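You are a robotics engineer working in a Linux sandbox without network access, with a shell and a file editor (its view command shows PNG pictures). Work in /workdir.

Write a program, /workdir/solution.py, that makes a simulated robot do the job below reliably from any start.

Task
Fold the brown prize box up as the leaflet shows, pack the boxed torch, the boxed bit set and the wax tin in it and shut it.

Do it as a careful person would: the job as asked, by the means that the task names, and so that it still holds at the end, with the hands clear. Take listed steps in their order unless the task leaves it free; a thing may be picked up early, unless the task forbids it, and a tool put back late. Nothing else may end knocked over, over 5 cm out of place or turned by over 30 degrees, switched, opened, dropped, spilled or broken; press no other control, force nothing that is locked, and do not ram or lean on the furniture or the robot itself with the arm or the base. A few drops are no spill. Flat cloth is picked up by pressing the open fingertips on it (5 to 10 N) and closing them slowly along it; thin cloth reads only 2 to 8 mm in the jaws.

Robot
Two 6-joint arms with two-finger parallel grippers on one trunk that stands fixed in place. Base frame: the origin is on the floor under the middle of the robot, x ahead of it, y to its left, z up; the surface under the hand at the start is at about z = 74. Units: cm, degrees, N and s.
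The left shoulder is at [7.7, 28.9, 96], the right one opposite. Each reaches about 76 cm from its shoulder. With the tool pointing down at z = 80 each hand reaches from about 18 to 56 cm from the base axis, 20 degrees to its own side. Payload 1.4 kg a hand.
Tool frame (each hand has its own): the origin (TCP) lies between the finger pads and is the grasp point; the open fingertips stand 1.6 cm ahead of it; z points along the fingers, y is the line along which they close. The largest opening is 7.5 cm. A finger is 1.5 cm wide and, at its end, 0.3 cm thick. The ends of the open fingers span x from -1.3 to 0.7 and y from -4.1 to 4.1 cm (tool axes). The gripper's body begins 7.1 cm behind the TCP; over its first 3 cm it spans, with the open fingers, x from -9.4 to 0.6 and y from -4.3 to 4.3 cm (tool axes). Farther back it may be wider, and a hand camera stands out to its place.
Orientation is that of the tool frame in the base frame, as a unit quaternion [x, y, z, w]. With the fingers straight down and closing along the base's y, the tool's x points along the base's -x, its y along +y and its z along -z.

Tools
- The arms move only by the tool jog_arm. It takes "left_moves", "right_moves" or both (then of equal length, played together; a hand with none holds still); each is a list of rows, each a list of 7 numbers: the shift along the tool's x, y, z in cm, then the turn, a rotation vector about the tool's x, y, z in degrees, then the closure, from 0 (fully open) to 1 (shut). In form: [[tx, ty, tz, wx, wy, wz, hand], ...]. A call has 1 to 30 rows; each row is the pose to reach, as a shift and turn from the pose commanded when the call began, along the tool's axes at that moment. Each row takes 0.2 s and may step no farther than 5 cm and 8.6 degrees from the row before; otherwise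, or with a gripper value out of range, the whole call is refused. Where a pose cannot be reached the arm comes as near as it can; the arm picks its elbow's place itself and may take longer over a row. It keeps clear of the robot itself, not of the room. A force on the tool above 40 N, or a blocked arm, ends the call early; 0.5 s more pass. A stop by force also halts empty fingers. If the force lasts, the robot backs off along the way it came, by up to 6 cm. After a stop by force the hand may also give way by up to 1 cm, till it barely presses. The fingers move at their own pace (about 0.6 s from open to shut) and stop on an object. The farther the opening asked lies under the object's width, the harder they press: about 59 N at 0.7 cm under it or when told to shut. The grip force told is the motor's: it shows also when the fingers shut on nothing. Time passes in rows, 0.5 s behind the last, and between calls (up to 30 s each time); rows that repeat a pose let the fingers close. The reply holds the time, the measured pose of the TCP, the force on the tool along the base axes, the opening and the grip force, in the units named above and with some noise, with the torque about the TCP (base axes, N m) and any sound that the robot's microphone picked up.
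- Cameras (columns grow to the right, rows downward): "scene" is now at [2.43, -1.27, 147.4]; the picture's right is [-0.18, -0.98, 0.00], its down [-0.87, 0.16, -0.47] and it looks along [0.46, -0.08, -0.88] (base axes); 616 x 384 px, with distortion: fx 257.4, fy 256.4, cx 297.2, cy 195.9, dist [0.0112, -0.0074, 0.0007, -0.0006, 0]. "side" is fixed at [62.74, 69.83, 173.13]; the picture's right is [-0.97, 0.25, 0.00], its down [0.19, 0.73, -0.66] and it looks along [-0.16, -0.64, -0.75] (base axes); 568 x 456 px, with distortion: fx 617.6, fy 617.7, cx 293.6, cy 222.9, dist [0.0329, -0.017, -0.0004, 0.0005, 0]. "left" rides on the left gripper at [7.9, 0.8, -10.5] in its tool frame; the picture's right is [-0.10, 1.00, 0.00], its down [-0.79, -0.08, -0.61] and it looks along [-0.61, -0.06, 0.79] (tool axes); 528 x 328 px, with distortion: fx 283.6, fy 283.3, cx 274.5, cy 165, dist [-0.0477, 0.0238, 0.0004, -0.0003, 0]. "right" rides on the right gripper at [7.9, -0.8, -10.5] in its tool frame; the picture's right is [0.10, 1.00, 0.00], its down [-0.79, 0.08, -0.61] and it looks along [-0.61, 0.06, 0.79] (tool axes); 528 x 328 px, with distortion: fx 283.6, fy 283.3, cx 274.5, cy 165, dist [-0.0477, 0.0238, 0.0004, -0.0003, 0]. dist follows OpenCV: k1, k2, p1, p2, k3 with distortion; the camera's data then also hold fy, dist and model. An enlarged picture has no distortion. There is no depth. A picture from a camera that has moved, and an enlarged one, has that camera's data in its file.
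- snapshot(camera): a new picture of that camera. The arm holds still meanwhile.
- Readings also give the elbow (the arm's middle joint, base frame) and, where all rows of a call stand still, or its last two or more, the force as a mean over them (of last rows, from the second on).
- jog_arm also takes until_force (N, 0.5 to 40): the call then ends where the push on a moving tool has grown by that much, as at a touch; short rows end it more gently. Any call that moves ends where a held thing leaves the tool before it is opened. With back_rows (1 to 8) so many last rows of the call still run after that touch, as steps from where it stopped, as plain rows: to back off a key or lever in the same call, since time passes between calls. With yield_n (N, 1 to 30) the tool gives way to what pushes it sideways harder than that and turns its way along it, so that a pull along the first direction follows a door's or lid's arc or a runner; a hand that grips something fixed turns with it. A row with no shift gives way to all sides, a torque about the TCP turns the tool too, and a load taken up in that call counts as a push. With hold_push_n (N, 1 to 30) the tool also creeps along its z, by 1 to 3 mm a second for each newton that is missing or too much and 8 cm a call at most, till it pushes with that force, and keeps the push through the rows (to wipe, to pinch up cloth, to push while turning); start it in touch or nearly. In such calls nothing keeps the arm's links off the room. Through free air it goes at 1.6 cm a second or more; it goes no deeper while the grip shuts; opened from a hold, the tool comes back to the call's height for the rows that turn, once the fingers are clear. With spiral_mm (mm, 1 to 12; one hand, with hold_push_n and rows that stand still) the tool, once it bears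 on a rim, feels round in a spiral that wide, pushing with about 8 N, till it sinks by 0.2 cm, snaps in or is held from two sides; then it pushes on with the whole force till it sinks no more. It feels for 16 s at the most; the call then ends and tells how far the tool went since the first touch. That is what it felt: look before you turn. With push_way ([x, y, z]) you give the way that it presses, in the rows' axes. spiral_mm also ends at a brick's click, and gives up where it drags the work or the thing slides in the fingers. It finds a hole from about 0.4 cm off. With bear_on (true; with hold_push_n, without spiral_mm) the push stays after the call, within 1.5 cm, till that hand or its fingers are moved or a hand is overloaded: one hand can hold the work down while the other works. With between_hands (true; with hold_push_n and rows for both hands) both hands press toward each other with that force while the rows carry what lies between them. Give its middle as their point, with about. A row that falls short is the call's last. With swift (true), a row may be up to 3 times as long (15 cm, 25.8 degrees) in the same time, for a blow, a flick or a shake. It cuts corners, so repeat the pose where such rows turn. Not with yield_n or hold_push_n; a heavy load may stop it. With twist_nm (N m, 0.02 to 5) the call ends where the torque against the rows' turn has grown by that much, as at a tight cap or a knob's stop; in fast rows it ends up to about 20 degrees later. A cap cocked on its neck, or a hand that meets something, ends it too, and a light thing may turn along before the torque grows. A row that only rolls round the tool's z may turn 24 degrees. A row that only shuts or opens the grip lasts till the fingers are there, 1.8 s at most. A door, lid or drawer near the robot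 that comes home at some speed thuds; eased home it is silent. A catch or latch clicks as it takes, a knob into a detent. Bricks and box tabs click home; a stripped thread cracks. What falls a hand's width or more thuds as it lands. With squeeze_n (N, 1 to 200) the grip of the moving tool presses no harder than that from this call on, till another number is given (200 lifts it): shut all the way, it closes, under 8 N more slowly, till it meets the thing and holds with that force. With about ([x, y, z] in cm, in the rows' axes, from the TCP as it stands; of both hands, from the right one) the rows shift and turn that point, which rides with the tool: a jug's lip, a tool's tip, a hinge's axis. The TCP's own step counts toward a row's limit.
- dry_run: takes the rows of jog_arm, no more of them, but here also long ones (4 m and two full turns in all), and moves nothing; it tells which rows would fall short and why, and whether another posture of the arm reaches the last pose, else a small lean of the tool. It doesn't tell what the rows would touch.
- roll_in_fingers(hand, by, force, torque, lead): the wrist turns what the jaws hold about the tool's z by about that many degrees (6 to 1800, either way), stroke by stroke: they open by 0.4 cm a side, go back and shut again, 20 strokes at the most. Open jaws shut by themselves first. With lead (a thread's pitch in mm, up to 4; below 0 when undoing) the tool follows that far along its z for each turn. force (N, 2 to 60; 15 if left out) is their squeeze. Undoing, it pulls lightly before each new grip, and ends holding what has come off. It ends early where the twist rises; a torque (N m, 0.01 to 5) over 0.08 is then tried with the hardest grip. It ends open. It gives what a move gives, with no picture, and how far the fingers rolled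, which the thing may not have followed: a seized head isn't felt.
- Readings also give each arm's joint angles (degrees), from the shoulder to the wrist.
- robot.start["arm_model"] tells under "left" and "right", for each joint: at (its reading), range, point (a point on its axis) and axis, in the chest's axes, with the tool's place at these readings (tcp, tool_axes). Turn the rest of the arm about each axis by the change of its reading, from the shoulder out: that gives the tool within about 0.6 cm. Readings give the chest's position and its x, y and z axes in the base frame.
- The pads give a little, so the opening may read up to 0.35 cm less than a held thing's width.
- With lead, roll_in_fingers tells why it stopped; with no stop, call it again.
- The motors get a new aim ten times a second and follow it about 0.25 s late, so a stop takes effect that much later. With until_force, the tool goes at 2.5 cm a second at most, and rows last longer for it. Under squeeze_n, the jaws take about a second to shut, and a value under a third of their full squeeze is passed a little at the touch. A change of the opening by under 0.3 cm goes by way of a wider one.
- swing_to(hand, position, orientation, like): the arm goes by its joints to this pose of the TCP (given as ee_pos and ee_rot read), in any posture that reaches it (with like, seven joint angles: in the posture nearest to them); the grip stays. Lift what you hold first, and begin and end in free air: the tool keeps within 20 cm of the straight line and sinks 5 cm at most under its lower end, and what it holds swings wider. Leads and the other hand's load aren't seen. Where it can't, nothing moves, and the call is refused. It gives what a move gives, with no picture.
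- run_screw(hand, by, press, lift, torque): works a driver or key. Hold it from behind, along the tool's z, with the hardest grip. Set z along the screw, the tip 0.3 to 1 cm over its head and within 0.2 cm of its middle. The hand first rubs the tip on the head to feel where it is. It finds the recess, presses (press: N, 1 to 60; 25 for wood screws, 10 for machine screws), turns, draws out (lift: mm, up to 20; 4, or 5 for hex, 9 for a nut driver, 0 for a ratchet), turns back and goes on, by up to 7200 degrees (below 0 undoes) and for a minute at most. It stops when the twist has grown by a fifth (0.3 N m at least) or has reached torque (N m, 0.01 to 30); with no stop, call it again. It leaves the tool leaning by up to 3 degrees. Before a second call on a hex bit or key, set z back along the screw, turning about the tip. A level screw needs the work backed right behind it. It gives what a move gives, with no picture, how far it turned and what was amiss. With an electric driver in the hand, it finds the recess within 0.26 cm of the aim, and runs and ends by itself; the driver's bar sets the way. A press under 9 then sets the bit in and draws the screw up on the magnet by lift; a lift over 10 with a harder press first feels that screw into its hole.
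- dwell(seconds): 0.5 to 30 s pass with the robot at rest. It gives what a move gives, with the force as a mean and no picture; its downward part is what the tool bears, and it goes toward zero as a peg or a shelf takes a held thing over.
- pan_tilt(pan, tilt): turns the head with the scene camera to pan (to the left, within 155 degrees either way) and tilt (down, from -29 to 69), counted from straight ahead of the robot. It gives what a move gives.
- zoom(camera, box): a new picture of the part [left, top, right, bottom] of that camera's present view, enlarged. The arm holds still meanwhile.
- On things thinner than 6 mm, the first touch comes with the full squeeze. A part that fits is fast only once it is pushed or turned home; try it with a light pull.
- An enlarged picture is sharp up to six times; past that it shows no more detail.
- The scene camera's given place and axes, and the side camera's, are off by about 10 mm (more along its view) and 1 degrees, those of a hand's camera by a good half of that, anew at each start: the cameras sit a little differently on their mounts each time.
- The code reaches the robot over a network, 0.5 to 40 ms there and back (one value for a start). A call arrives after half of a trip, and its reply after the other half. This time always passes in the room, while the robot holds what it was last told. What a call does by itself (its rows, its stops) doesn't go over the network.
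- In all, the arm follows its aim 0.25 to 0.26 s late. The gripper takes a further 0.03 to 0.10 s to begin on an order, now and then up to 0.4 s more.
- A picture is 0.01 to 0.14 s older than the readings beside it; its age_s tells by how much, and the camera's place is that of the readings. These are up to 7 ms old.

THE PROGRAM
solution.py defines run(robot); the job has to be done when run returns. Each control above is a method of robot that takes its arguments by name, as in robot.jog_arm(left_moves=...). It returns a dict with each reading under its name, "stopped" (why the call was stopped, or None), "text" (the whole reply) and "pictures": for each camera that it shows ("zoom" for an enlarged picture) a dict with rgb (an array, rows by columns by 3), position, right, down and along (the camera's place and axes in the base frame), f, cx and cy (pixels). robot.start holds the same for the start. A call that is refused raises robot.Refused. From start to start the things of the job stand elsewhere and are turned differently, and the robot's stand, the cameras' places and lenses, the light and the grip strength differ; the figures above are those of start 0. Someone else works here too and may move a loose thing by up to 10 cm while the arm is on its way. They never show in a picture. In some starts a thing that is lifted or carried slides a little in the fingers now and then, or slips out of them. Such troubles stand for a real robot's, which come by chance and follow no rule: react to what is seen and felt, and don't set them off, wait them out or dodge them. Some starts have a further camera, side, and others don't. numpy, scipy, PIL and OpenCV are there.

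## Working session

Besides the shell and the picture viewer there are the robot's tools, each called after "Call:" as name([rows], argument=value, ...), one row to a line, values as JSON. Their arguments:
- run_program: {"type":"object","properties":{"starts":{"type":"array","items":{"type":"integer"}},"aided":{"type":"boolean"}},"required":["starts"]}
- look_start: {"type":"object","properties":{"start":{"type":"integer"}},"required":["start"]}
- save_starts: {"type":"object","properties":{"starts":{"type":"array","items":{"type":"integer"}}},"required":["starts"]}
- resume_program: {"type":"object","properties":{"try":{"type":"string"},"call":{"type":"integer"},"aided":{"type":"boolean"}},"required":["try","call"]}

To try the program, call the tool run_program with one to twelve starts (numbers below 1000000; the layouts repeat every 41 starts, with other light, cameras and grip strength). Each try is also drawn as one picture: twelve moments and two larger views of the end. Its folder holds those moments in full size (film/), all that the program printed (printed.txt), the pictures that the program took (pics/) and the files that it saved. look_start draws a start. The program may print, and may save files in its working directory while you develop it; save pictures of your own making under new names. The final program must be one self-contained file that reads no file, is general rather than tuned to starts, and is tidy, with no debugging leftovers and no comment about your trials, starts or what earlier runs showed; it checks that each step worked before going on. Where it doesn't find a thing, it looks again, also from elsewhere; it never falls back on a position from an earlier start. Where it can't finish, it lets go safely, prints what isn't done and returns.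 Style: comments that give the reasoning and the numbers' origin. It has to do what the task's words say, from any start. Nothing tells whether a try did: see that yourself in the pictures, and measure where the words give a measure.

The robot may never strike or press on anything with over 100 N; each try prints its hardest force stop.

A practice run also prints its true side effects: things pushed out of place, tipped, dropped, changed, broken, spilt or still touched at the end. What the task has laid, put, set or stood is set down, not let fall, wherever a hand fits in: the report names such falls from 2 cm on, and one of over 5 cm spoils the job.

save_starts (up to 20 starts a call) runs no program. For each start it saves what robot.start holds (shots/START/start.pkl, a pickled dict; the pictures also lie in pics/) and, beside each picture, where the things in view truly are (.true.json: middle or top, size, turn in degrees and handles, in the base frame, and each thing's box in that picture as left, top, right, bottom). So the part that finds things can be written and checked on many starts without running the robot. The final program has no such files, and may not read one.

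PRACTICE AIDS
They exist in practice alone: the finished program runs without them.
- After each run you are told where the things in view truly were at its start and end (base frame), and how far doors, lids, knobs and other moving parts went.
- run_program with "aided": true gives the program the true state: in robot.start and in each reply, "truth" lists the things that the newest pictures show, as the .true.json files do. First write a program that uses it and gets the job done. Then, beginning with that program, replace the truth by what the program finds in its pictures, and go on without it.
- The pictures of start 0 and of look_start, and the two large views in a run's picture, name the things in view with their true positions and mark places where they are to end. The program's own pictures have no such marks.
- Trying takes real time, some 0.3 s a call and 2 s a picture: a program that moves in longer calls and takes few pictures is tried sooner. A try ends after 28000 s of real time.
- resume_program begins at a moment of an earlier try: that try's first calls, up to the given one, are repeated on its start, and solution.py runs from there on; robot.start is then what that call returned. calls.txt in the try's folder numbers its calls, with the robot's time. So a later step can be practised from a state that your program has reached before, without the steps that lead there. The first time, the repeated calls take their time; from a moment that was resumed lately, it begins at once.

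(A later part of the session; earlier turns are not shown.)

```bash
cd /workdir; cat src/20_arm.py src/25_card.py src/60_plan.py
```

```text
# ------------------------------------------------------------------ the arms
# Link lengths and joint ranges are those of robot.start["arm_model"]. Joints are counted
# here as: base turn, shoulder, elbow, wrist pitch, wrist yaw, roll.

UPPER_ARM, FOREARM, WRIST_LINK = 26.4, V(24.5, 0, 6.0), 7.4
WRIST_TO_TCP = V(4.4, 0, 16.63)
FOREARM_BEND = atan2(FOREARM[2], FOREARM[0])
TOOL_AXES = np.array([[0, 0, 1.0], [0, 1, 0], [-1, 0, 0]])
# The elbow is kept 8 degrees short of straight, where the arm has no defined posture.
JOINT_RANGE = np.array([[-140, 140], [-88, 118], [FOREARM_BEND + 8, 175], [-88, 88], [-88, 88], [-118, 118]])
# All planning is for the point between the fingertips: 1.6 cm ahead, less what they give.
TIP = Pose((0, 0, 1.45))
FULL_OPENING = 7.5
# Friction leaves each joint this far behind its command, and gear play leaves each link
# this far behind its reading (degrees, measured in free air).
LAG = V(0.2, 0.8, 0.5, 0.5, 0.55, 0.45)
PLAY = V(0.16, 0.05, 0.02, 0.03, 0.05, 0.04)
# Torque per degree that a joint is held off its command (N m, from pressing on the table).
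STIFFNESS = np.radians([80, 80, 80, 10, 10, 10])
# Spread of what the calibration finds: joint zeros, shift and tilt of the arm's foot,
# shift and turn of the camera on the hand, and errors of the two long links.
ARM_SPREAD = np.r_[1, 1, 1, 4, 3, 3, 2, 1, 0.5, 0.5, 1.5, [0.5] * 3, [0.4] * 3, 0.15, 0.15]


def joint_margin(q):
    return min((q - JOINT_RANGE[:, 0]).min(), (JOINT_RANGE[:, 1] - q).min())


def in_range(q):
    return np.clip(q, JOINT_RANGE[:, 0] + 2, JOINT_RANGE[:, 1] - 2)


class Arm:
    """One arm's kinematics, both as the robot reckons them and as they truly are."""

    def __init__(self, name, reply):
        self.name = name
        self.side = 1 if name == "left" else -1
        self.foot = V(6, 30 * self.side, 96)
        self.parked = V(self.side * 25, -20, 112, 70, 0, 0)       # out of the head camera's way
        self.errors = np.zeros(len(ARM_SPREAD))
        self.heading = np.zeros(6)          # the way each joint last moved, -1 to 1
        self.read(reply)
        self.resync()
        self.asked_opening = self.opening
        self.mount = self.read_pose.inv() @ camera_pose(reply["pictures"][name])

    def read(self, reply):
        turn = Rotation.from_quat(reply[self.name + "_ee_rot"]).as_matrix()
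        self.read_pose = Pose(reply[self.name + "_ee_pos"], turn)
        self.q = self.nominal_joints(self.read_pose)
        self.opening = reply[self.name + "_opening"]
        self.force = V(*reply[self.name + "_force"])

    def resync(self):
        """After a stop the robot takes the measured pose as the commanded one."""
        self.commanded, self.aim = self.read_pose, self.q.copy()
        self.trim, self.push = np.zeros(6), np.zeros(6)

    def links(self, q, stretch=(0, 0)):
        """Shoulder, elbow, wrist joint and wrist centre, the wrist's yaw axis, and the TCP."""
        R = RZ(q[0])
        shoulder = self.foot + 2 * R[:, 0]
        R = R @ RY(q[1])
        elbow = shoulder + (UPPER_ARM + stretch[0]) * R[:, 2]
        R = R @ RY(q[2] - 90)
        wrist = elbow + R @ FOREARM + stretch[1] * R[:, 0]
        R = R @ RY(q[3])
        centre, axis = wrist + WRIST_LINK * R[:, 0], R[:, 2]
        R = R @ RZ(q[4]) @ RX(q[5]) @ TOOL_AXES
        return np.array([shoulder, elbow, wrist, centre]), axis, Pose(centre + R @ WRIST_TO_TCP, R)

    def nominal_pose(self, q):
        return self.links(q)[2]

    def nominal_joints(self, tcp):
        w = tcp @ -WRIST_TO_TCP - self.foot
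        turn = atan2(w[1], w[0])
        M = RZ(-turn) @ tcp.R @ TOOL_AXES.T
        pitch = atan2(-M[2, 0], M[0, 0])
        out = np.hypot(w[0], w[1]) - 2 - WRIST_LINK * cos(pitch)
        up = w[2] + WRIST_LINK * sin(pitch)
        fore = np.linalg.norm(FOREARM)
        bend = np.degrees(np.arccos(np.clip(
            (out ** 2 + up ** 2 - UPPER_ARM ** 2 - fore ** 2) / (2 * UPPER_ARM * fore), -1, 1)))
        shoulder = atan2(out, up) - atan2(fore * sin(bend), UPPER_ARM + fore * cos(bend))
        elbow = bend + FOREARM_BEND
        return V(turn, shoulder, elbow, pitch - shoulder - elbow + 90,
                 atan2(M[1, 0], np.hypot(M[1, 1], M[1, 2])), atan2(-M[1, 2], M[1, 1]))

    def stand(self, errors):
        """From the frame in which the robot reckons this arm to the true one."""
        tilt = from_rotvec(V(errors[9], errors[10], 0))
        return Pose(self.foot + errors[6:9] - tilt @ self.foot, tilt)

    @staticmethod
    def sag(q):
        """How far the hand's weight bends the joints beyond their readings (fitted to pictures)."""
        pitch = q[1] + q[2] + q[3] - 90
        on_pitch = cos(pitch) * (0.95 + 0.53 * cos(q[4])) + 0.08 * sin(pitch)      # N m
        on_yaw = -0.53 * sin(pitch) * sin(q[4])
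        return V(0, 0, -0.008 * (q[2] - 85), 0.28 * on_pitch + 0.17 * np.tanh(10 * on_pitch),
                 0.12 * np.tanh(10 * on_yaw), 0)

    def true_tcp(self, q, errors):
        return self.stand(errors) @ self.links(q + errors[:6] + self.sag(q), errors[17:])[2]

    def true_camera(self, q, errors):
        return self.true_tcp(q, errors) @ self.mount.nudged(errors[11:17])

    def tip_at(self, q):
        return self.true_tcp(q, self.errors) @ TIP

    def joints_for(self, tip):
        """Joint angles that put the fingertips truly at this pose."""
        tcp = self.stand(self.errors).inv() @ tip @ TIP.inv()
        q = self.nominal_joints(tcp)
        q = self.nominal_joints(tcp.shifted(self.links(q)[2].p - self.links(q, self.errors[17:])[2].p))
        return q - self.errors[:6] - self.sag(q - self.errors[:6])

    @property
    def link_angles(self):
        return self.q - PLAY * self.heading

    @property
    def tip(self):
        return self.tip_at(self.link_angles)

    @property
    def target(self):
        return self.tip_at(self.aim)

    def levers(self, q):
        """Joint torques (N m) per unit of force (N) and of torque (N cm) at the fingertips."""
        joints, yaw_axis, tcp = self.links(q + self.errors[:6])
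        across = RZ(q[0])[:, 1]
        axes = np.array([V(0, 0, 1), across, across, across, yaw_axis, tcp.R[:, 2]])
        origins = np.vstack([self.foot, joints, joints[3]])
        return np.c_[np.cross(axes, tcp @ TIP.p - origins), axes] / 100

    @property
    def felt(self):
        """The force that the fingertips exert, from how far the joints are held off their command.
        The soft wrist tells its sideways part to about half a newton."""
        held_off = self.nominal_joints(self.commanded) - self.q
        return np.linalg.lstsq(self.levers(self.q)[:, :3] / (STIFFNESS * LAG)[:, None], held_off / LAG, rcond=None)[0]

    def strain(self, q, push):
        """How far the command must lie beyond q for this push. It is kept within 13 cm and
        21 degrees, since much more makes the robot take the arm for blocked."""
        if not push.any():
            return push
        strain = self.levers(q) @ push / STIFFNESS
        return strain / max(1, *(self.nominal_pose(q).gap(self.nominal_pose(q + strain)) / V(13, 21)))

    def lead(self, q, push):
        """Take q as the next aim and return the pose to command for it, with friction allowed
        for and so that the fingertips exert `push` (force and torque) there."""
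        self.heading = np.clip(self.heading + (q - self.aim) / 0.1, -1, 1)
        self.aim, self.push = q, push
        return self.nominal_pose(q + (LAG + PLAY) * self.heading + self.trim + self.strain(q, push))



# ------------------------------------------------------------------ the box
# Box frame: origin on the table under the middle of the box's floor, y toward the front
# wall, x toward the side that lies farther from the robot. Sizes were measured on
# rectified pictures of the flat blank.

CARD = 0.3


class Panel:
    """A stiff piece of the blank. Its frame lies in the middle of its crease, with x toward
    the panel that it hangs on, y along the crease and z out of the box's inner face."""

    def __init__(self, parent, corners):
        """`corners` go round the flat panel, from one end of its crease to the other."""
        corners = np.c_[corners, np.full(len(corners), CARD / 2)]
        along = corners[-1] - corners[0]
        self.parent = parent
        self.flat = Pose(corners[0] + along / 2, RZ(atan2(along[1], along[0]) + 90))
        if (self.flat.inv() @ corners)[:, 0].mean() > 0:
            self.flat, corners = self.flat @ Pose(R=RZ(180)), corners[::-1]
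        self.corners = self.flat.inv() @ corners
        self.low, self.high = self.corners.min(0), self.corners.max(0)
        self.length = -np.interp(0, -self.corners[:, 1].round(3), self.corners[:, 0])


def whole(*half):
    return list(half) + [(-x, y) for x, y in half[::-1]]


PANELS = {
    "floor": Panel(None, whole((8.66, -7.66), (8.66, 7.67))),
    "front wall": Panel("floor", whole((8.8, 7.67), (8.8, 11.76))),
    "wall top": Panel("front wall", whole((8.46, 11.76), (8.4, 12.45))),
    "inner wall": Panel("wall top", whole((8.4, 12.45), (8.06, 16.21), (6.62, 16.21), (6.3, 16.51),
                                          (3.3, 16.51), (3.0, 16.21))),
    "back wall": Panel("floor", whole((8.66, -7.66), (8.66, -11.76))),
    "lid": Panel("back wall", whole((8.26, -11.76), (8.26, -26.12))),
    "lid flap": Panel("lid", whole((7.68, -26.12), (6.5, -29.28)))}
SIDES = {"near": -1, "far": 1}
for _side, _sign in SIDES.items():
    for _name, _parent, _corners in [
            ("side", "floor", [(8.66, 7.33), (12.7, 7.33), (12.7, -7.33), (8.66, -7.33)]),
            ("front ear", _side + " side", [(9.02, 7.33), (9.02, 12.52), (11.52, 12.52), (12.51, 10.52), (12.51, 7.33)]),
            ("back ear", _side + " side", [(9.02, -7.33), (9.02, -12.18), (11.5, -12.18), (12.51, -10.22),
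                                           (12.51, -7.33)]),
            ("wing", "lid", [(8.25, -12.38), (9.33, -12.82), (10.13, -13.62), (10.83, -14.73), (11.46, -16.05),
                             (11.46, -24.1), (8.25, -25.33)])]:
        PANELS[_side + " " + _name] = Panel(_parent, np.array(_corners) * (_sign, 1))


class Card:
    """Where the box lies and how far each crease is folded (0 is flat)."""

    def __init__(self, pose, angles=None):
        self.pose, self.angles = pose, {**dict.fromkeys(PANELS, 0.0), **(angles or {})}
        self.crease, self.frame = {}, {}        # a panel's frame before and after its own fold
        carried = {None: pose}
        for name, panel in PANELS.items():
            self.crease[name] = carried[panel.parent] @ panel.flat
            self.frame[name] = self.crease[name] @ Pose(R=RY(self.angles[name]))
            carried[name] = self.frame[name] @ panel.flat.inv()

    def bent(self, angles):
        return Card(self.pose, {**self.angles, **angles})

    @property
    def corners(self):
        return np.vstack([self.frame[name] @ panel.corners for name, panel in PANELS.items()])

    def distance(self, points, names=PANELS):
        """From each point to the nearest of these panels."""
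        nearest = np.full(len(points), 99.0)
        for name in names:
            local = (points - self.frame[name].p) @ self.frame[name].R
            outside = local - np.clip(local, PANELS[name].low, PANELS[name].high)
            nearest = np.minimum(nearest, np.sqrt((outside ** 2).sum(1)) - CARD / 2)
        return nearest



class Item:
    """A thing to pack: its length, width and height, its hue in degrees, and the pose of its middle."""

    def __init__(self, name, size, hue, pose=None):
        self.name, self.size, self.hue, self.pose = name, V(*size), hue, pose
        self.round = size[0] == size[1]
        ring = np.arange(0, 360, 15) if self.round else V(45, 135, 225, 315)
        self.rim = np.c_[cos(ring), sin(ring), 0 * ring] * self.size / (2 if self.round else np.sqrt(2))
        self.radius = np.linalg.norm(self.rim[0])

    def at(self, pose):
        return Item(self.name, self.size, self.hue, pose)

    def distance(self, points):
        local = abs(self.pose.inv() @ points)
        if self.round:
            local = np.c_[np.hypot(local[:, 0], local[:, 1]), 0 * local[:, 1], local[:, 2]]
        return np.linalg.norm(np.maximum(local - self.size / 2, 0), axis=1)


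ITEMS = [Item("boxed torch", (9.8, 3.2, 2.6), 220), Item("boxed bit set", (6.6, 4.2, 2.0), 0),
         Item("wax tin", (4.7, 4.7, 2.0), 130)]


# ------------------------------------------------------------------ choosing how to reach

HOLD_FORCE = V(0, 0, -16)         # a crease resists with 3 to 5 N; this pins the box against that
TABLE_FRICTION = 0.7
SINK = 0.35             # a pressing hand aims this much too low, so that it has landed before it pushes
FLOOR_SPOTS = np.array([(x, y, CARD) for x in (-4.5, 0, 4.5) for y in (-4, 3)])


def finger_edges(opening):
    """Points on the outer edges of both fingers, about the fingertips."""
    back = np.arange(0, 7.7, 0.1)
    thick = opening / 2 + np.interp(back, (0, 3, 7.7), (0.15, 0.75, 2.4))
    return np.vstack([np.c_[x, side * thick, -back] for x in (0.55 + 0 * back, -0.55 - back) for side in (-1, 1)])


def lifted(pose):
    """A pose raised so that the lower corner of the fingertips comes where their middle was."""
    return pose.shifted(V(0, 0, 0.55 * abs(pose.R[2, 0])))


def up(place, height):
    return stop(place[0].shifted(V(0, 0, height)), place[1])


def apart(a, b):
    """The least distance between two sets of balls."""
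    return (cdist(a[:, :3], b[:, :3]) - a[:, 3:] - b[:, 3]).min()


def elbow_room(gap):
    """The score for arms that come this near each other."""
    return np.where(gap > ARM_GAP, (gap - ARM_GAP) / 3, -np.inf)


class NoRoom(Trouble):
    """The arms can't do a step where the box now lies."""


class Stroke:
    """One way for a hand to do something: its stops, the box's state at each, and a rating.
    The other hand is at work beside it for the first `shared` stops."""

    def __init__(self, hand, stops, cards, cost=0.0, detail=None, shared=None):
        self.hand, self.stops, self.cards, self.cost, self.detail = hand, stops, cards, cost, detail
        self.shared = shared or len(stops)
        self.score, self.balls, self.joints, self.touched = 1 - cost, None, [], ()


def allowed(strokes, touched):
    """Let the fingers touch these things in these strokes."""
    for stroke in strokes:
        stroke.touched = touched
    return strokes


class Planner(Survey):
    def room_gap(self, balls):
        """The least distance of these balls to the robot's mounting plate and to the leaflet,
        which leans back by about 25 degrees."""
        centres, radii = balls[:, :3], balls[:, 3]
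        plate = np.hypot(np.maximum(centres[:, 0] - 11.5, 0), np.maximum(centres[:, 2] - 97, 0))
        local = self.backdrop.inv() @ centres
        return (np.minimum(plate, np.maximum(0.4 * local[:, 2] - local[:, 0], local[:, 1] - 22)) - radii).min()

    def gaps(self, balls, card, touched=()):
        """From each ball to the nearest panel or item, other than those named."""
        gaps = card.distance(balls[:, :3], [name for name in PANELS if name not in touched])
        for item in self.items:
            if item.pose and item.name not in touched:
                gaps = np.minimum(gaps, item.distance(balls[:, :3]))
        return gaps - balls[:, 3]

    def rate(self, stroke):
        """Score a stroke: 1 less its cost if it has room everywhere. Only the fingers may come
        near the things that it names as touched."""
        arm, count = self.arms[stroke.hand], len(stroke.stops)
        stroke.score, joints, score, swept = -np.inf, [], 1.0, []
        for pose, _, push in stroke.stops:
            q = arm.joints_for(pose)
            score = min(score, (min(joint_margin(q), joint_margin(q + arm.strain(q, push))) - 2) / 6)
            if score < 0:
                return
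            joints.append(q)
        wrist = np.array(joints)[:, 3:]
        for k in np.unique(np.r_[1, stroke.shared - 1, np.linspace(0, count - 1, 7).astype(int),
                                 wrist.argmin(0), wrist.argmax(0)]):
            q, card = joints[k], stroke.cards[k]
            balls = arm_balls(arm, q, stroke.stops[k][1])
            body = balls[FINGER_BALLS:]
            score = min(score, self.gaps(balls, card, stroke.touched).min() / 0.6, self.gaps(body, card).min() / 1.2,
                        (body[:, 2] - body[:, 3] - TABLE - 2).min() / 1.2, self.room_gap(balls) / 1.5)
            if score < 0:
                return
            if k < stroke.shared:
                swept.append(balls)
                stroke.joints.append(q + arm.strain(q, stroke.stops[k][2]))
        stroke.score, stroke.balls = score - stroke.cost, np.unique(np.vstack(swept), axis=0)

    def attitudes(self, hand, place):
        """Hand axes worth trying at a place, each with a small cost for leaning."""
        arm = self.arms[hand]
        bearing = atan2(*(arm.foot - place)[1::-1])
        leans = [(0, 0), (50, 0)] + list(product((18, 36), (-80, -40, 0, 40, 80)))
        for (lean, toward), facing in product(leans, range(-100, 101, 25)):
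            R = RZ(bearing) @ tool(facing, lean, toward)
            if joint_margin(arm.joints_for(Pose(place, R))) > 4:
                yield R, lean / 300

    def holds(self, hand, cards, spots, force=HOLD_FORCE):
        """Ways to press shut fingers on one of these spots while the box goes through these states."""
        strokes = []
        for spot in spots:
            places = [card.pose @ spot - V(0, 0, SINK) for card in cards]
            drag = TABLE_FRICTION * unit(places[-1] - places[0])
            for R, cost in self.attitudes(hand, places[0] + V(0, 0, 6)):
                stops = [stop(lifted(Pose(place, R)), 0, force - force[2] * drag * (k > 0))
                         for k, place in enumerate(places)]
                strokes.append(Stroke(hand, [up(stops[0], 6), *stops, up(stops[-1], 6)],
                                      [cards[0], *cards, cards[-1]], cost))
        touched = [name for name in PANELS if cards[0].distance(cards[0].pose @ spots, [name]).min() < 0.2]
        touched += [item.name for item in self.items if item.distance(cards[0].pose @ spots).min() < 0.2]
        return allowed(strokes, touched)

    def refused(self, *strokes):
        """Those of these strokes, done one after the other, that the robot's own collision check would stop."""
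        aims, rows = {stroke.hand: self.arms[stroke.hand].aim for stroke in strokes}, []
        for stroke in strokes:
            for q in [*np.linspace(aims[stroke.hand], stroke.joints[0], 4)[1:-1], *stroke.joints[:13]]:
                aims[stroke.hand] = q
                rows.append(dict(aims))
        stopped = self.dry_run(rows)
        return [stroke for stroke in strokes if stroke.hand in stopped]

    def best_alone(self, strokes):
        """The stroke with the best score. Rating only lowers a score, so few need to be rated."""
        while strokes and (stroke := max(strokes, key=lambda stroke: stroke.score)).score > -np.inf:
            if stroke.balls is None:
                self.rate(stroke)
            elif self.refused(stroke):
                stroke.score = -np.inf
            else:
                self.noted((stroke.score, stroke))
                return stroke
        raise NoRoom("no hand can get there")

    def best_pair(self, strokes, holds):
        """The stroke and hold with the best score that have room beside each other."""
        standing = np.array([arm_balls(arm := self.arms[hold.hand], arm.joints_for(hold.stops[1][0]), 0) for hold in holds])
        hands = np.array([hold.hand for hold in holds])
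        room = np.full((len(strokes), len(holds)), np.inf)
        while room.size:
            scores = np.minimum(np.add.outer(*([way.score for way in ways] for ways in (strokes, holds))) - 1, room)
            row, column = np.unravel_index(scores.argmax(), scores.shape)
            stroke, hold = strokes[row], holds[column]
            if scores.max() == -np.inf:
                break
            if stroke.balls is None:
                self.rate(stroke)
            elif room[row, column] == np.inf:
                mates = standing[hands != stroke.hand, FINGER_BALLS - 3:]
                gaps = cdist(mates[..., :3].reshape(-1, 3), stroke.balls[:, :3]) - stroke.balls[:, 3]
                room[row] = -np.inf
                room[row, hands != stroke.hand] = elbow_room((gaps.min(1).reshape(mates.shape[:2]) - mates[..., 3]).min(1))
            elif hold.balls is None:
                self.rate(hold)
            elif (exact := elbow_room(apart(stroke.balls, hold.balls))) < scores.max():
                room[row, column] = exact
            elif refused := self.refused(hold, stroke):
                refused[0].score = -np.inf
            else:
                self.noted((scores.max(), stroke, hold))
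                return stroke, hold
        raise NoRoom("the hands have no room to work together")

    def begin_pinned(self, strokes, spots=FLOOR_SPOTS, force=HOLD_FORCE):
        """Choose among strokes, pin the box with the other hand and go to the stroke's start."""
        if not strokes:
            raise NoRoom("no hand can get there")
        cards = [strokes[0].cards[k] for k in np.linspace(0, strokes[0].shared - 1, 5).astype(int)]
        stroke, hold = self.best_pair(strokes, [hold for hand in HANDS for hold in self.holds(hand, cards, spots, force)])
        self.travel({hold.hand: hold.stops[0], stroke.hand: stroke.stops[0]})
        self.pin(hold)
        return stroke, hold

    def pin(self, *holds):
        self.run({hold.hand: self.line(hold.hand, [up(hold.stops[1], 1.2), up(hold.stops[1], 0), up(hold.stops[1], 0),
                                                   hold.stops[1]], 8) for hold in holds})

    def unpin(self, *holds):
        self.run({hold.hand: self.line(hold.hand, [up(hold.stops[-2], 0), hold.stops[-1]]) for hold in holds})

    def route(self, hand, place, mate_joints):
        """A path through free air to a stop, round whatever is in the way."""
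        arm = self.arms[hand]
        opening = max(place[1], arm.asked_opening)
        mate = arm_balls(self.arms[other(hand)], mate_joints, FULL_OPENING)

        def room(q):
            balls = arm_balls(arm, q, opening)
            return min(self.gaps(balls, self.card).min(), (balls[:, 2] - balls[:, 3]).min() - TABLE - 4,
                       self.room_gap(balls), apart(balls, mate) - ARM_GAP + 1, joint_margin(q))

        start, end = arm.aim, arm.joints_for(place[0])
        needed = min(2.0, room(start) - 0.3, room(end) - 0.3)
        chance, vias = np.random.default_rng(0), []
        for attempt in range(300):
            path = self.through(hand, vias + [end], place[1])
            if all(room(q) > needed - attempt / 150 for q, *_ in path):
                return path
            shares = sorted(chance.uniform(0, 1, 1 + attempt % 2))
            pull = chance.uniform(0.1, min(1, 0.3 + attempt / 20), 6)
            vias = [(1 - pull) * (start + share * (end - start)) + pull * arm.parked for share in shares]
        raise Trouble("there is no free way for the %s hand" % hand)

    def travel(self, places):
        """Bring hands to their stops, together if they keep clear of each other that way."""
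        joints, paths = {hand: arm.q for hand, arm in self.arms.items()}, {}
        for hand, place in places.items():
            paths[hand] = self.route(hand, place, joints[other(hand)])
            joints[hand] = paths[hand][-1][0]
        if len(paths) == 2 and all(apart(*(arm_balls(self.arms[hand], *aims[hand][:2]) for hand in HANDS)) > ARM_GAP + 1
                                   for aims in in_step(paths)):
            return self.run(paths)
        for hand, path in paths.items():
            self.run({hand: path})

    def rest(self, *hands):
        self.travel({hand: stop(arm.tip_at(arm.parked), arm.asked_opening) for hand, arm in self.arms.items()
                     if hand in hands and abs(arm.aim - arm.parked).max() > 3})
```

```bash
cd /workdir; cat src/70_fold.py
```

```text
# ------------------------------------------------------------------ folding
# A crease springs back to 0.59 of the angle that it was held at, so flaps that must stand by
# themselves are folded well past upright.

SET_TIME = 5                    # a fold goes on setting for about this many seconds

# The lifts of a pinch: the share of the press that first keeps the outer finger on the table,
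# then steps of rock and squeeze. As the hand leans, its press helps to shut the jaws, so the
# motor must do less, or the standing finger would slip (friction is about 0.8).
LIFTS = [(0.35, [(-1, 14), (4, 14), (9, 13)]), (0.1, [(4, 13.5), (11, 13)])]

# Scooping a flap up with one finger. Each step gives the flap's angle, how far the fingertip is
# past the edge, and the share of the thrust along the card that lets friction carry the edge.
SCOOP = [(0, 0, 1), (10, 0, 1), (22, 0, 1), (35, 0.2, 0.7), (50, 0.5, 0.4), (70, 1.0, 0.1), (90, 1.2, 0),
         (112, 1.2, 0), (135, 1.2, 0), (155, 1.2, 0), (175, 1.2, 0)]
# Creasing the inner wall in the jaws: the three creases' angles, the opening, and the force (inward,
# upward). Pressing the front wall back spares the middle crease, so that the wall's top stays in line
# with the front wall and later keeps the ears from slipping under the inner wall.
FRONT_CHAIN = "front wall", "wall top", "inner wall"
CREASING = [((72, 7, 6), 2, 3, -1.5), ((72, 7, 6), 0, 2, -2), ((90, 7, 6), 0, 2.5, -3), ((62, 13, 38), 0, -3, -4),
            ((30, 11, 78), 0, -1, -5), ((46, 0, 48), 0, 0, 0), ((46, 0, 47), 3, 0, 0)]
THRUST = 9
GIVE = 0.025
CREASE_TORQUE = 21              # N cm, of one of the long creases

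# Rolling a chain of panels over with a fingertip. Each step gives the angle of the first crease,
# that of the further ones together, the hand's rock, its opening, and the force (inward, upward)
# that a crease's 14 N cm asks for there. At first the finger also pushes along the card, so
# that friction carries the edge up. The jaws open to keep the front wall upright from outside
# while the inner wall goes down.
FRONT_RAISE = [(0, 0, -40, 0, 5, 0.5), (35, 0, -40, 0, 6, 2), (55, 0, -40, 0, 5.5, 2.5), (75, 0, -35, 0, 5.5, 1.5),
               (96, 0, -25, 0, 6.5, -1)]
FRONT_ROLL = [(0, 0, -40, 0, 0.5, 0), (70, 66, -42, 1.5, 1.8, -1.5), (78, 75, -44, 1, 1.5, -2.5), (92, 62, -44, 0.01, 3, -1.5),
              (90, 86, -30, 0.2, 0, -12), (89, 105, -22, 0.3, -1, -18), (89, 125, -14, 0.5, -1, -19),
              (90, 145, -8, 0.5, 0, -16), (90, 160, -4, 0.3, 0, -12), (90, 174, 0, 0.01, 0, -8)]
BACK_ROLL = [(0, 0, -40, 0, 2.5, 0.5), (30, 0, -40, 0, 2, 0), (45, 0, -40, 0, 1.5, 0), (60, 6, -36, 0, 1, 0),
             (75, 10, -30, 0, 1, 0), (90, 14, -25, 0, 1, 0), (92, 24, -22, 0, 1.2, -0.5)]
LID_ROLL = [(92, 40, -18, 0, 1, -1), (92, 55, -14, 0, 1, -1), (91, 70, -10, 0, 1, -1), (90, 80, -10, 0, 1, -1),
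            (90, 90, -10, 0, 1, -2)]


class Astride:
    """A hand whose jaws close across a crease. Its inner finger is the one toward the parent
    panel, and `rock` leans the hand that way, which raises the outer finger."""

    def __init__(self, crease, along, facing, tilt):
        self.frame, self.axes = crease @ Pose((0, along, 0)), tool(facing, tilt, 90)
        self.inside = 0         # how far from the crease the inner finger stands

    def pose(self, inner, rock, width):
        return lifted(self.frame @ Pose(inner, RY(rock)) @ Pose((-width / 2, 0, 0), self.axes))

    def hooking(self, outer, rock, width, force=(0, 0, 0)):
        """The stop with the outer fingertip at this place."""
        return stop(self.pose(outer + RY(rock) @ V(width, 0, 0), rock, width), width, self.frame.R @ force)

    def standing(self, rock, width, load=1.0, asked=None, share=0.0):
        """The stop with the inner finger on the parent panel; `share` of the load is on the outer one."""
        pose = self.pose((self.inside, 0, CARD / 2 - SINK), rock, width)
        return stop(pose, width if asked is None else asked, self.frame.R @ V(0.17, 0, -1) * load * pinch_force(rock),
                    self.frame @ V(self.inside - share * width, 0, 0))

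    def sweep(self, first, last):
        """Stops that take the outer fingertip round the crease, so that it need not slide on the flap."""
        radius, stops = min(2.0, self.inside * sin(33)), []
        for angle in np.linspace(first, last, int((last - first) / 25) + 2):
            x, _, z = V(self.inside, 0, CARD / 2) - RY(angle) @ V(-radius, 0, -CARD / 2)
            stops.append(self.standing(atan2(-z, x), np.hypot(x, z)))
        return stops


def pinch_force(rock):
    """What keeps the standing finger from slipping; a leaning hand has less need and less strength."""
    return np.interp(rock, (12, 30), (22, 17))


def ways_astride(crease, places, tilts):
    for hand, along, facing, tilt in product(HANDS, places, (-90, 90), tilts):
        yield hand, Astride(crease, along, facing, tilt), abs(tilt) / 50 + abs(along - places[0]) / 60


def free_edge(card, first, last):
    """The outer corner of the last panel's free edge, seen from the first panel's crease,
    and that panel's slope."""
    frame = card.crease[first].inv() @ card.frame[last]
    return frame @ V(-PANELS[last].length, 0, -CARD / 2), (atan2(frame.R[0, 2], frame.R[0, 0]) + 45) % 360 - 45


def touching(card, name, spot, R, force=0.0, gap=0.0):
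    """The stop at which shut fingers with these axes, their tips at `spot` of a panel, just
    meet its outer face or its edge."""
    frame, panel = card.frame[name], PANELS[name]
    tip = Pose(frame @ spot, R)
    local = (frame.inv() @ tip) @ finger_edges(0)
    over = ((local[:, :2] > panel.low[:2]) & (local[:, :2] < panel.high[:2])).all(1)
    return stop(tip.shifted(-frame.R[:, 2] * (local[over, 2].max() + CARD / 2 + gap)), 0, force * frame.R[:, 2])


class Folder(Planner):
    def stand_astride(self, name, inside, rock):
        """Choose a hand for a pinch and bring it over the crease."""
        strokes = []
        for hand, way, cost in ways_astride(self.card.crease[name], (0, -2, 2), (0, -10, 10, -20, 20)):
            way.inside = inside
            stops = [up(way.standing(-3, 7.5), 6), way.standing(-3, 7.5), way.standing(rock, 5.5), way.standing(rock, 3),
                     up(way.standing(10, 7.5), 6)]
            strokes.append(Stroke(hand, stops, [self.card] * 5, cost, way))
        stroke = self.best_alone(allowed(strokes, [name, PANELS[name].parent]))
        self.travel({stroke.hand: stroke.stops[0]})
        return stroke.hand, stroke.detail

    def step_off(self, hand, way, rock):
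        self.arms[hand].asked_opening = self.arms[hand].opening
        self.go(hand, way.standing(rock, 7.5, 0.4), way.standing(10, 7.5, 0), up(way.standing(10, 7.5), 6),
                speed=6, squeeze_n=200)

    def lift_stroke(self, name):
        """Raise a flat flap a little: the inner finger pins the card, the outer one is squeezed
        against the flap's cut edge, and rocking the hand carries that up by friction. The first
        lift leaves the edge higher, so the second takes it deeper in the jaws."""
        edge, angle = free_edge(self.card, name, name)
        hand, way = self.stand_astride(name, min(7.05 + edge[0], 4), 14)
        arm, at = self.arms[hand], way.standing
        width, narrow = way.inside - edge[0], way.inside + 0.2
        self.go(hand, up(at(-3.3, 7.5), 1.0))
        self.settle(hand, tolerance=0.2)
        seat, speed = [at(-3.3, 7.5, 0), at(-3.3, 7.5, 0.12, share=0.5), at(-3.3, width, 0.12, share=0.5)], 2.5
        for share, steps in LIFTS[int(angle > 4):]:
            self.go(hand, *seat, at(-3.3, width, share=share), speed=speed, squeeze_n=200)
            arm.asked_opening = narrow
            self.go(hand, *[at(-3.3, width - 0.3, 1, narrow, share)] * 2, squeeze_n=steps[0][1])
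            self.note('| sq', hand, name)
            for rock, squeeze in steps:
                self.go(hand, at(rock, max(arm.opening - abs(rock) / 60, narrow), 1, narrow), speed=1.5 if rock < 5 else 0.7,
                        squeeze_n=squeeze)
                self.note(rock, hand, name)
                if arm.opening < narrow + 0.8:
                    break
            else:
                self.wait(SET_TIME / 2)
            arm.asked_opening = arm.opening
            seat, speed = [at(rock / 2, 7.5), at(-3.3, 7.5)], 6
        self.step_off(hand, way, 8)

    def bend_stroke(self, name, most):
        """Fold a flap that already stands half way up on to `most`."""
        edge, angle = free_edge(self.card, name, name)
        hand, way = self.stand_astride(name, min(6.8 + edge[0], 4.2), 29)
        self.go(hand, up(way.standing(3, 7.5), 1.0), way.standing(3, 7.5, 0), way.standing(3, 7.5, 0),
                way.standing(6, 7.5), speed=8)
        self.go(hand, *way.sweep(min(angle, 60), most), speed=2.5)
        self.wait(SET_TIME)
        self.note('held', hand, name)
        self.step_off(hand, way, 12)

    def scoop_strokes(self, first, last, most, sequel):
        edge, _ = free_edge(self.card, first, last)
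        begun = self.card.angles[first]
        steps = [(begun, 0, np.interp(edge[2], (1.2, 2.5), (1, 0.3)))] + [s for s in SCOOP if begun + 3 < s[0] <= most]
        cards = [self.card.bent({first: angle}) for angle, *_ in steps]
        later = [self.card.bent(dict(zip(FRONT_CHAIN, angles))) for angles, *_ in sequel]
        low = edge[2] < 1.3
        strokes = []
        for (hand, way, cost), (lean, wide) in product(ways_astride(self.card.crease[first], (0, -2, 2), (0, -15, 15, -30, 30)),
                                                       ((-25, 3), (-12, 3.5), (-4, 7.5))):
            stops = []
            for angle, past, share in steps:
                rock = np.interp(angle, (10, 50), (lean, -5)) if sequel else lean
                past, turn = max(past, min((edge[2] + CARD / 2) / cos(rock), 1.5)), RY(angle - begun)
                tip = turn @ edge + RY(max(angle, 90 + rock)) @ V(past, 0, 0)
                touch = tip if angle > 90 + rock else turn @ edge
                lever = np.cross(V(0, 1, 0), touch) / (touch @ touch) * min((angle - begun) / 15, 1)
                force = CREASE_TORQUE * lever - min(share, steps[0][2]) * THRUST * unit(touch)
                if sequel and angle > 30:
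                    force[2] = min(force[2], -2.5)
                if not stops:
                    tip, press = tip - V(0, 0, 0.2 * low), V(2.5, 0, -3) * low
                    beside = way.hooking(tip - V(0.9, 0, 0), rock, wide)
                    stops, force = [up(beside, 5), beside, way.hooking(tip, rock, wide, press)], force + press
                stops.append(way.hooking(tip, rock, np.interp(angle, (22, 70), (wide, min(wide, 3.5))), force))
            for card, (_, width, inward, upward) in zip(later, sequel):
                end, slope = free_edge(card, first, last)
                stops.append(way.hooking(end + RY(slope) @ V(2.0, 0, 0), slope - 90, width, V(inward, 0, upward)))
            strokes.append(Stroke(hand, [*stops, up(stops[-1], 5)], [self.card] * 3 + cards + later + (cards + later)[-1:],
                                  cost / 2 + (25 + lean) / 80, way))
        return allowed(strokes, [first, last, PANELS[first].parent, PANELS[last].parent])

    def scoop_up(self, first, last, most, sequel=()):
        strokes = self.scoop_strokes(first, last, most, sequel)
        inward = self.card.crease[first].R[:, 0]
        # The pin stands in line with the thrust, or the box would turn, and not too far
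        # from the crease, or the floor would tip up with the flap.
        spots = V(*product((0, 3.5), (-4.5, 0, 4.5), [CARD])) @ PANELS[first].flat.R.T
        if PANELS[first].parent == "lid":
            spots = V(*product((-3, 0, 3), [-17.5 if first == "lid flap" else -13.5], [CARD]))
        elif first == "front wall":
            spots = V(*product((-3, 0, 3), (-5, -14), [CARD]))
        stroke, hold = self.begin_pinned(strokes, spots, V(0, 0, -20) - 0.5 * THRUST * inward)
        hand, stops = stroke.hand, stroke.stops
        self.go(hand, up(stops[1], 1))
        self.settle(hand, tolerance=0.2)
        for _ in range(4):
            self.go(hand, *stops[1:4], speed=3)
            self.go(hand, stops[4], speed=1.5)
            self.note('|', hand, first, last)
            if (self.arms[hand].tip.p - stops[4][0].p) @ inward < 1.3:
                break
            self.go(hand, up(stops[4], 0), up(stops[1], 1.5))       # the finger ran on: it has lost the edge
        else:
            raise Trouble("the finger did not catch the " + last)
        return hand, stops[5:], hold

    def scoop_stroke(self, name, most):
        hand, stops, hold = self.scoop_up(name, name, most)
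        for place in stops[:-1]:
            self.go(hand, place, speed=3)
            self.note('', hand, name)
        self.wait(SET_TIME - 1)
        self.peek()
        self.go(hand, up(stops[-2], 0), up(stops[-3], 1.5), stops[-1])
        self.unpin(hold)

    def crease_stroke(self):
        hand, stops, hold = self.scoop_up("front wall", "inner wall", 70, CREASING)
        for place in stops[:-3]:
            self.go(hand, place, speed=3)
            self.note('', hand, *FRONT_CHAIN)
            if place is stops[-6]:
                self.wait(SET_TIME - 2)
        self.wait(SET_TIME - 1)
        self.peek()
        self.go(hand, *stops[-3:], speed=5)
        self.unpin(hold)

    def ear_strokes(self, name, most):
        wall, angles = PANELS[name].parent, self.card.angles         # the push on the ear also rights its wall
        cards = [self.card.bent({name: angle, wall: np.interp(angle - angles[name], (0, 30), (angles[wall], max(angles[wall], 85)))})
                 for angle in np.linspace(angles[name], most, 9)]
        spot = V(-3.2, -0.3 * np.sign(self.card.frame[name].R[2, 1]), 0)
        strokes = []
        for hand in HANDS:
            for R, cost in self.attitudes(hand, cards[0].frame[name] @ spot):
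                beside = touching(cards[0], name, spot, R, gap=0.9)
                sweep = [touching(card, name, spot, R, force=1) for card in cards[1:]]
                stops = [up(beside, 5), beside, *sweep, up(sweep[-1], 5)]
                # The farther the tips must stand off, the more the finger bears on the ear's top edge.
                standoff = max(np.linalg.norm(place[0].p - card.frame[name] @ spot) for place, card in zip(stops[1:], cards))
                if min(place[0].p[2] for place in stops) > TABLE + 0.9:
                    strokes.append(Stroke(hand, stops, [cards[0], *cards, cards[-1]], cost + standoff / 10))
        return allowed(strokes, [name])

    def ear_stroke(self, name, most):
        stroke, hold = self.begin_pinned(self.ear_strokes(name, most))
        self.go(stroke.hand, *stroke.stops[1:-1], speed=7)
        self.wait(SET_TIME - 1)
        self.note('held', stroke.hand, name)
        self.peek()
        self.go(stroke.hand, stroke.stops[-1])
        self.unpin(hold)

    def roll_strokes(self, chain, steps, overlaps, shared=None, places=(0, -3, 3)):
        """Ways to take a chain of panels through these steps. The fingertip reaches `overlaps` cm
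        past the free edge, which rests on the finger's back until the card is steeper than that."""
        first, *further = chain
        begun, bent = self.card.angles[first], sum(self.card.angles[name] for name in further)
        skipped = sum(step[0] < begun + 5 for step in steps[1:])
        steps, overlaps = steps[:1] + steps[1 + skipped:], overlaps[:1] + overlaps[1 + skipped:]
        cards, tips, widths = [], [], []
        for (angle, bend, rock, slack, *_), overlap in zip(steps, overlaps):
            bend = max(bend, bent)
            nearer = np.interp(bend, (50, 105, 140, 180), (0, 8, 24, 58)) if len(further) > 1 else bend
            cards.append(self.card.bent(dict(zip(chain, (max(angle, begun), nearer, bend - nearer)))))
            edge, slope = free_edge(cards[-1], first, chain[-1])
            slope = max(slope, 101 + rock)          # the finger tapers by 11 degrees
            tips.append(edge + RY(slope) @ V(overlap, 0, 0) - V(0.2 * max(sin(slope), 0), 0, 0))
            widths.append(slack and slack + (CARD / 2 + tips[-1] @ RY(angle)[:, 2]) / sin(angle - rock))
        strokes = []
        for hand, way, cost in ways_astride(self.card.crease[first], places, range(-40, 41, 10)):
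            stops = [stop(way.pose(tip, rock, width), width, way.frame.R @ V(inward, 0, upward))
                     for tip, width, (_, _, rock, _, inward, upward) in zip(tips, widths, steps)]
            beside = stop(way.pose(tips[0] - V(1.2 + overlaps[0] / 2, 0, 0), steps[0][2], 0), 0)
            strokes.append(Stroke(hand, [up(beside, 5), beside, *stops, up(stops[-1], 5)],
                                  [self.card] * 2 + cards + cards[-1:], cost / 2, way, shared and shared - skipped + 2))
        return allowed(strokes, [*chain, "inner wall", "lid flap"])

    def raise_stroke(self):
        stroke, hold = self.begin_pinned(self.roll_strokes(FRONT_CHAIN[:2], FRONT_RAISE, [0.9] * len(FRONT_RAISE)))
        self.go(stroke.hand, stroke.stops[1])
        self.go(stroke.hand, *stroke.stops[2:-1], speed=4)
        self.wait(SET_TIME - 1)
        self.peek()
        self.go(stroke.hand, up(stroke.stops[-3], 0), up(stroke.stops[-3], 7))
        self.unpin(hold)

    def front_stroke(self):
        strokes = self.roll_strokes(FRONT_CHAIN, FRONT_ROLL, [0.9] * 7 + [1.0, 1.2, 1.2], places=(0, -4, 4, -6.3, 6.3))
        rolled, presses = strokes[0].cards[-1].bent({name: 88 for name in PANELS if "side" in name or "front ear" in name}), []
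        for hand in HANDS:
            for press in self.holds(hand, [rolled], V((-7.2, 7.2, 4.75), (7.2, 7.2, 4.75)), V(0, 0, -28)):
                _, across, slant = abs(self.card.pose.R.T @ press.stops[1][0].R[:, 0])
                press.cost += 0.2 * (1 - across) + 0.4 * slant
                presses.append(press)
        touched = [*FRONT_CHAIN, "near front ear", "far front ear"]
        ends = [Stroke(stroke.hand, [stroke.stops[-2]] * 2, [rolled] * 2, stroke.cost / 3) for stroke in strokes]
        end, press = self.best_pair(allowed(ends, touched), allowed(presses, touched))
        last = end.stops[0][0]
        strokes = [stroke for stroke in strokes if stroke.hand == end.hand and (stroke.stops[-2][0].gap(last) < V(1, 85)).all()]
        along = (self.card.pose.inv() @ last.p)[0]
        stroke, hold = self.begin_pinned(allowed(strokes, touched), FLOOR_SPOTS[abs(FLOOR_SPOTS[:, 0] - along) < 4.6])
        hand = stroke.hand
        self.go(hand, stroke.stops[1])
        self.settle(hand)
        self.go(hand, *stroke.stops[2:-7], speed=3)
        self.note('', hand, *FRONT_CHAIN, 'near front ear')
        extra = 0
        for pose, opening, push in stroke.stops[-7:-1]:
            for _ in range(6):
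                self.go(hand, (pose, opening, push - V(0, 0, extra, 0, 0, 0)), speed=3)
                high = self.arms[hand].tip.p[2] - pose.p[2] + GIVE * (extra - push[2])
                extra = np.clip(extra + 4 * (high - 0.3), 0, 9)
                if high < 0.45:
                    break
            self.note(int(extra), hand, *FRONT_CHAIN, 'near front ear', 'near side')
        self.go(hand, end.stops[0])
        self.card = rolled
        self.unpin(hold)
        self.travel({press.hand: press.stops[0]})
        self.go(press.hand, up(press.stops[1], 1.2))
        self.settle(press.hand)
        self.go(press.hand, up(press.stops[1], 0), up(press.stops[1], 0), speed=4)
        for share in 0.3, 0.55, 0.8, 1:
            self.go(press.hand, (*press.stops[1][:2], share * press.stops[1][2]))
            self.peek()
        self.go(hand, *[stop(last, 0.6, V(0, 0, -8))] * 2)
        self.peek()
        self.unpin(press)
        self.go(hand, stop(last, 2.5), stop(last, 2.5), up(stop(last, 2.5), 8))

    def lid_lift(self):
        """Lift the lid by a wing, so that it springs back to lie clear of the table."""
        angles = np.linspace((self.card.angles["back wall"], self.card.angles["lid"]), (44, 8), 5)
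        cards = [self.card.bent({"back wall": wall, "lid": lid}) for wall, lid in angles]
        turns, strokes = angles.sum(1) - angles[0].sum(), []
        for hand, side, facing, tilt, place in product(HANDS, SIDES, (-90, 90), (-30, -20, -10, 0), (-22, -19)):
            wing = side + " wing"
            spot = PANELS[wing].flat.inv() @ V(9.5 * SIDES[side], place, CARD / 2)
            stops = [stop(Pose(card.frame[wing] @ spot, card.pose.R @ tool(facing, tilt + 0.85 * turn, 90)), 3.5)
                     for card, turn in zip(cards, turns)]
            strokes.append(Stroke(hand, [stop(stops[0][0] @ Pose((0, 0, -6)), 3.5), *stops], [cards[0], *cards]))
        stroke, hold = self.begin_pinned(allowed(strokes, ["lid", "near wing", "far wing"]))
        hand, poses = stroke.hand, [place[0] for place in stroke.stops[1:]]
        self.go(hand, stroke.stops[1], stroke.stops[1], *[stop(poses[0], 0)] * 3, *poses[1:], speed=7, squeeze_n=20)
        self.wait(SET_TIME - 1)
        self.peek()
        self.go(hand, poses[3], poses[2], stop(poses[2], 3.5), poses[2], poses[2] @ Pose((0, 0, -6)), squeeze_n=200)
        self.card = cards[2]
        self.unpin(hold)

    def back_stroke(self):
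        stroke, hold = self.begin_pinned(self.roll_strokes(("back wall", "lid"), BACK_ROLL, [2.5] * len(BACK_ROLL)))
        self.go(stroke.hand, *stroke.stops[1:-1], speed=8)
        self.wait(SET_TIME - 1)
        self.peek()
        self.go(stroke.hand, *stroke.stops[-3:-7:-1])          # ease the lid back to where it stands by itself
        self.card = stroke.cards[-5]
        self.go(stroke.hand, self.arms[stroke.hand].target.shifted(self.card.pose.R @ V(0, -5, 0)))
        self.unpin(hold)

    def shut_stroke(self, spots):
        # The fingertip creeps toward the lid's front as it goes down, which draws the back wall upright.
        overlaps = [3.0] * len(BACK_ROLL) + [*np.linspace(3.0, 1.5, len(LID_ROLL))]
        strokes = self.roll_strokes(("back wall", "lid"), BACK_ROLL + LID_ROLL, overlaps, len(BACK_ROLL))
        stroke, hold = self.begin_pinned(strokes, spots)
        hand, last = stroke.hand, stroke.stops[-2][0]
        self.go(hand, *stroke.stops[1:stroke.shared], speed=8)
        self.card = stroke.cards[stroke.shared - 1]
        self.unpin(hold)
        self.rest(hold.hand)
        for place in stroke.stops[stroke.shared:-1]:
            self.go(hand, place, speed=5)
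            self.peek()
        self.go(hand, stop(last, 0, V(0, 0, -12)))
        self.wait(SET_TIME)
        self.peek()
        self.go(hand, last, stroke.stops[-1])

    def drag(self, goal):
        """Slide the box to a new pose under a fingertip of each hand."""
        cards = [Card(self.card.pose.toward(goal, share), self.card.angles) for share in (0, 0.1, 0.5, 1)]
        left, right = self.best_pair(self.holds("left", cards, FLOOR_SPOTS[1::2], V(0, 0, -7)),
                                        self.holds("right", cards, V((0, -19, CARD), (4, -15, CARD)), V(0, 0, -7)))
        self.travel({hold.hand: hold.stops[0] for hold in (left, right)})
        self.pin(left, right)
        self.run({hold.hand: self.line(hold.hand, hold.stops[2:-1], 6) for hold in (left, right)})
        self.card = cards[-1]
        self.unpin(left, right)
```

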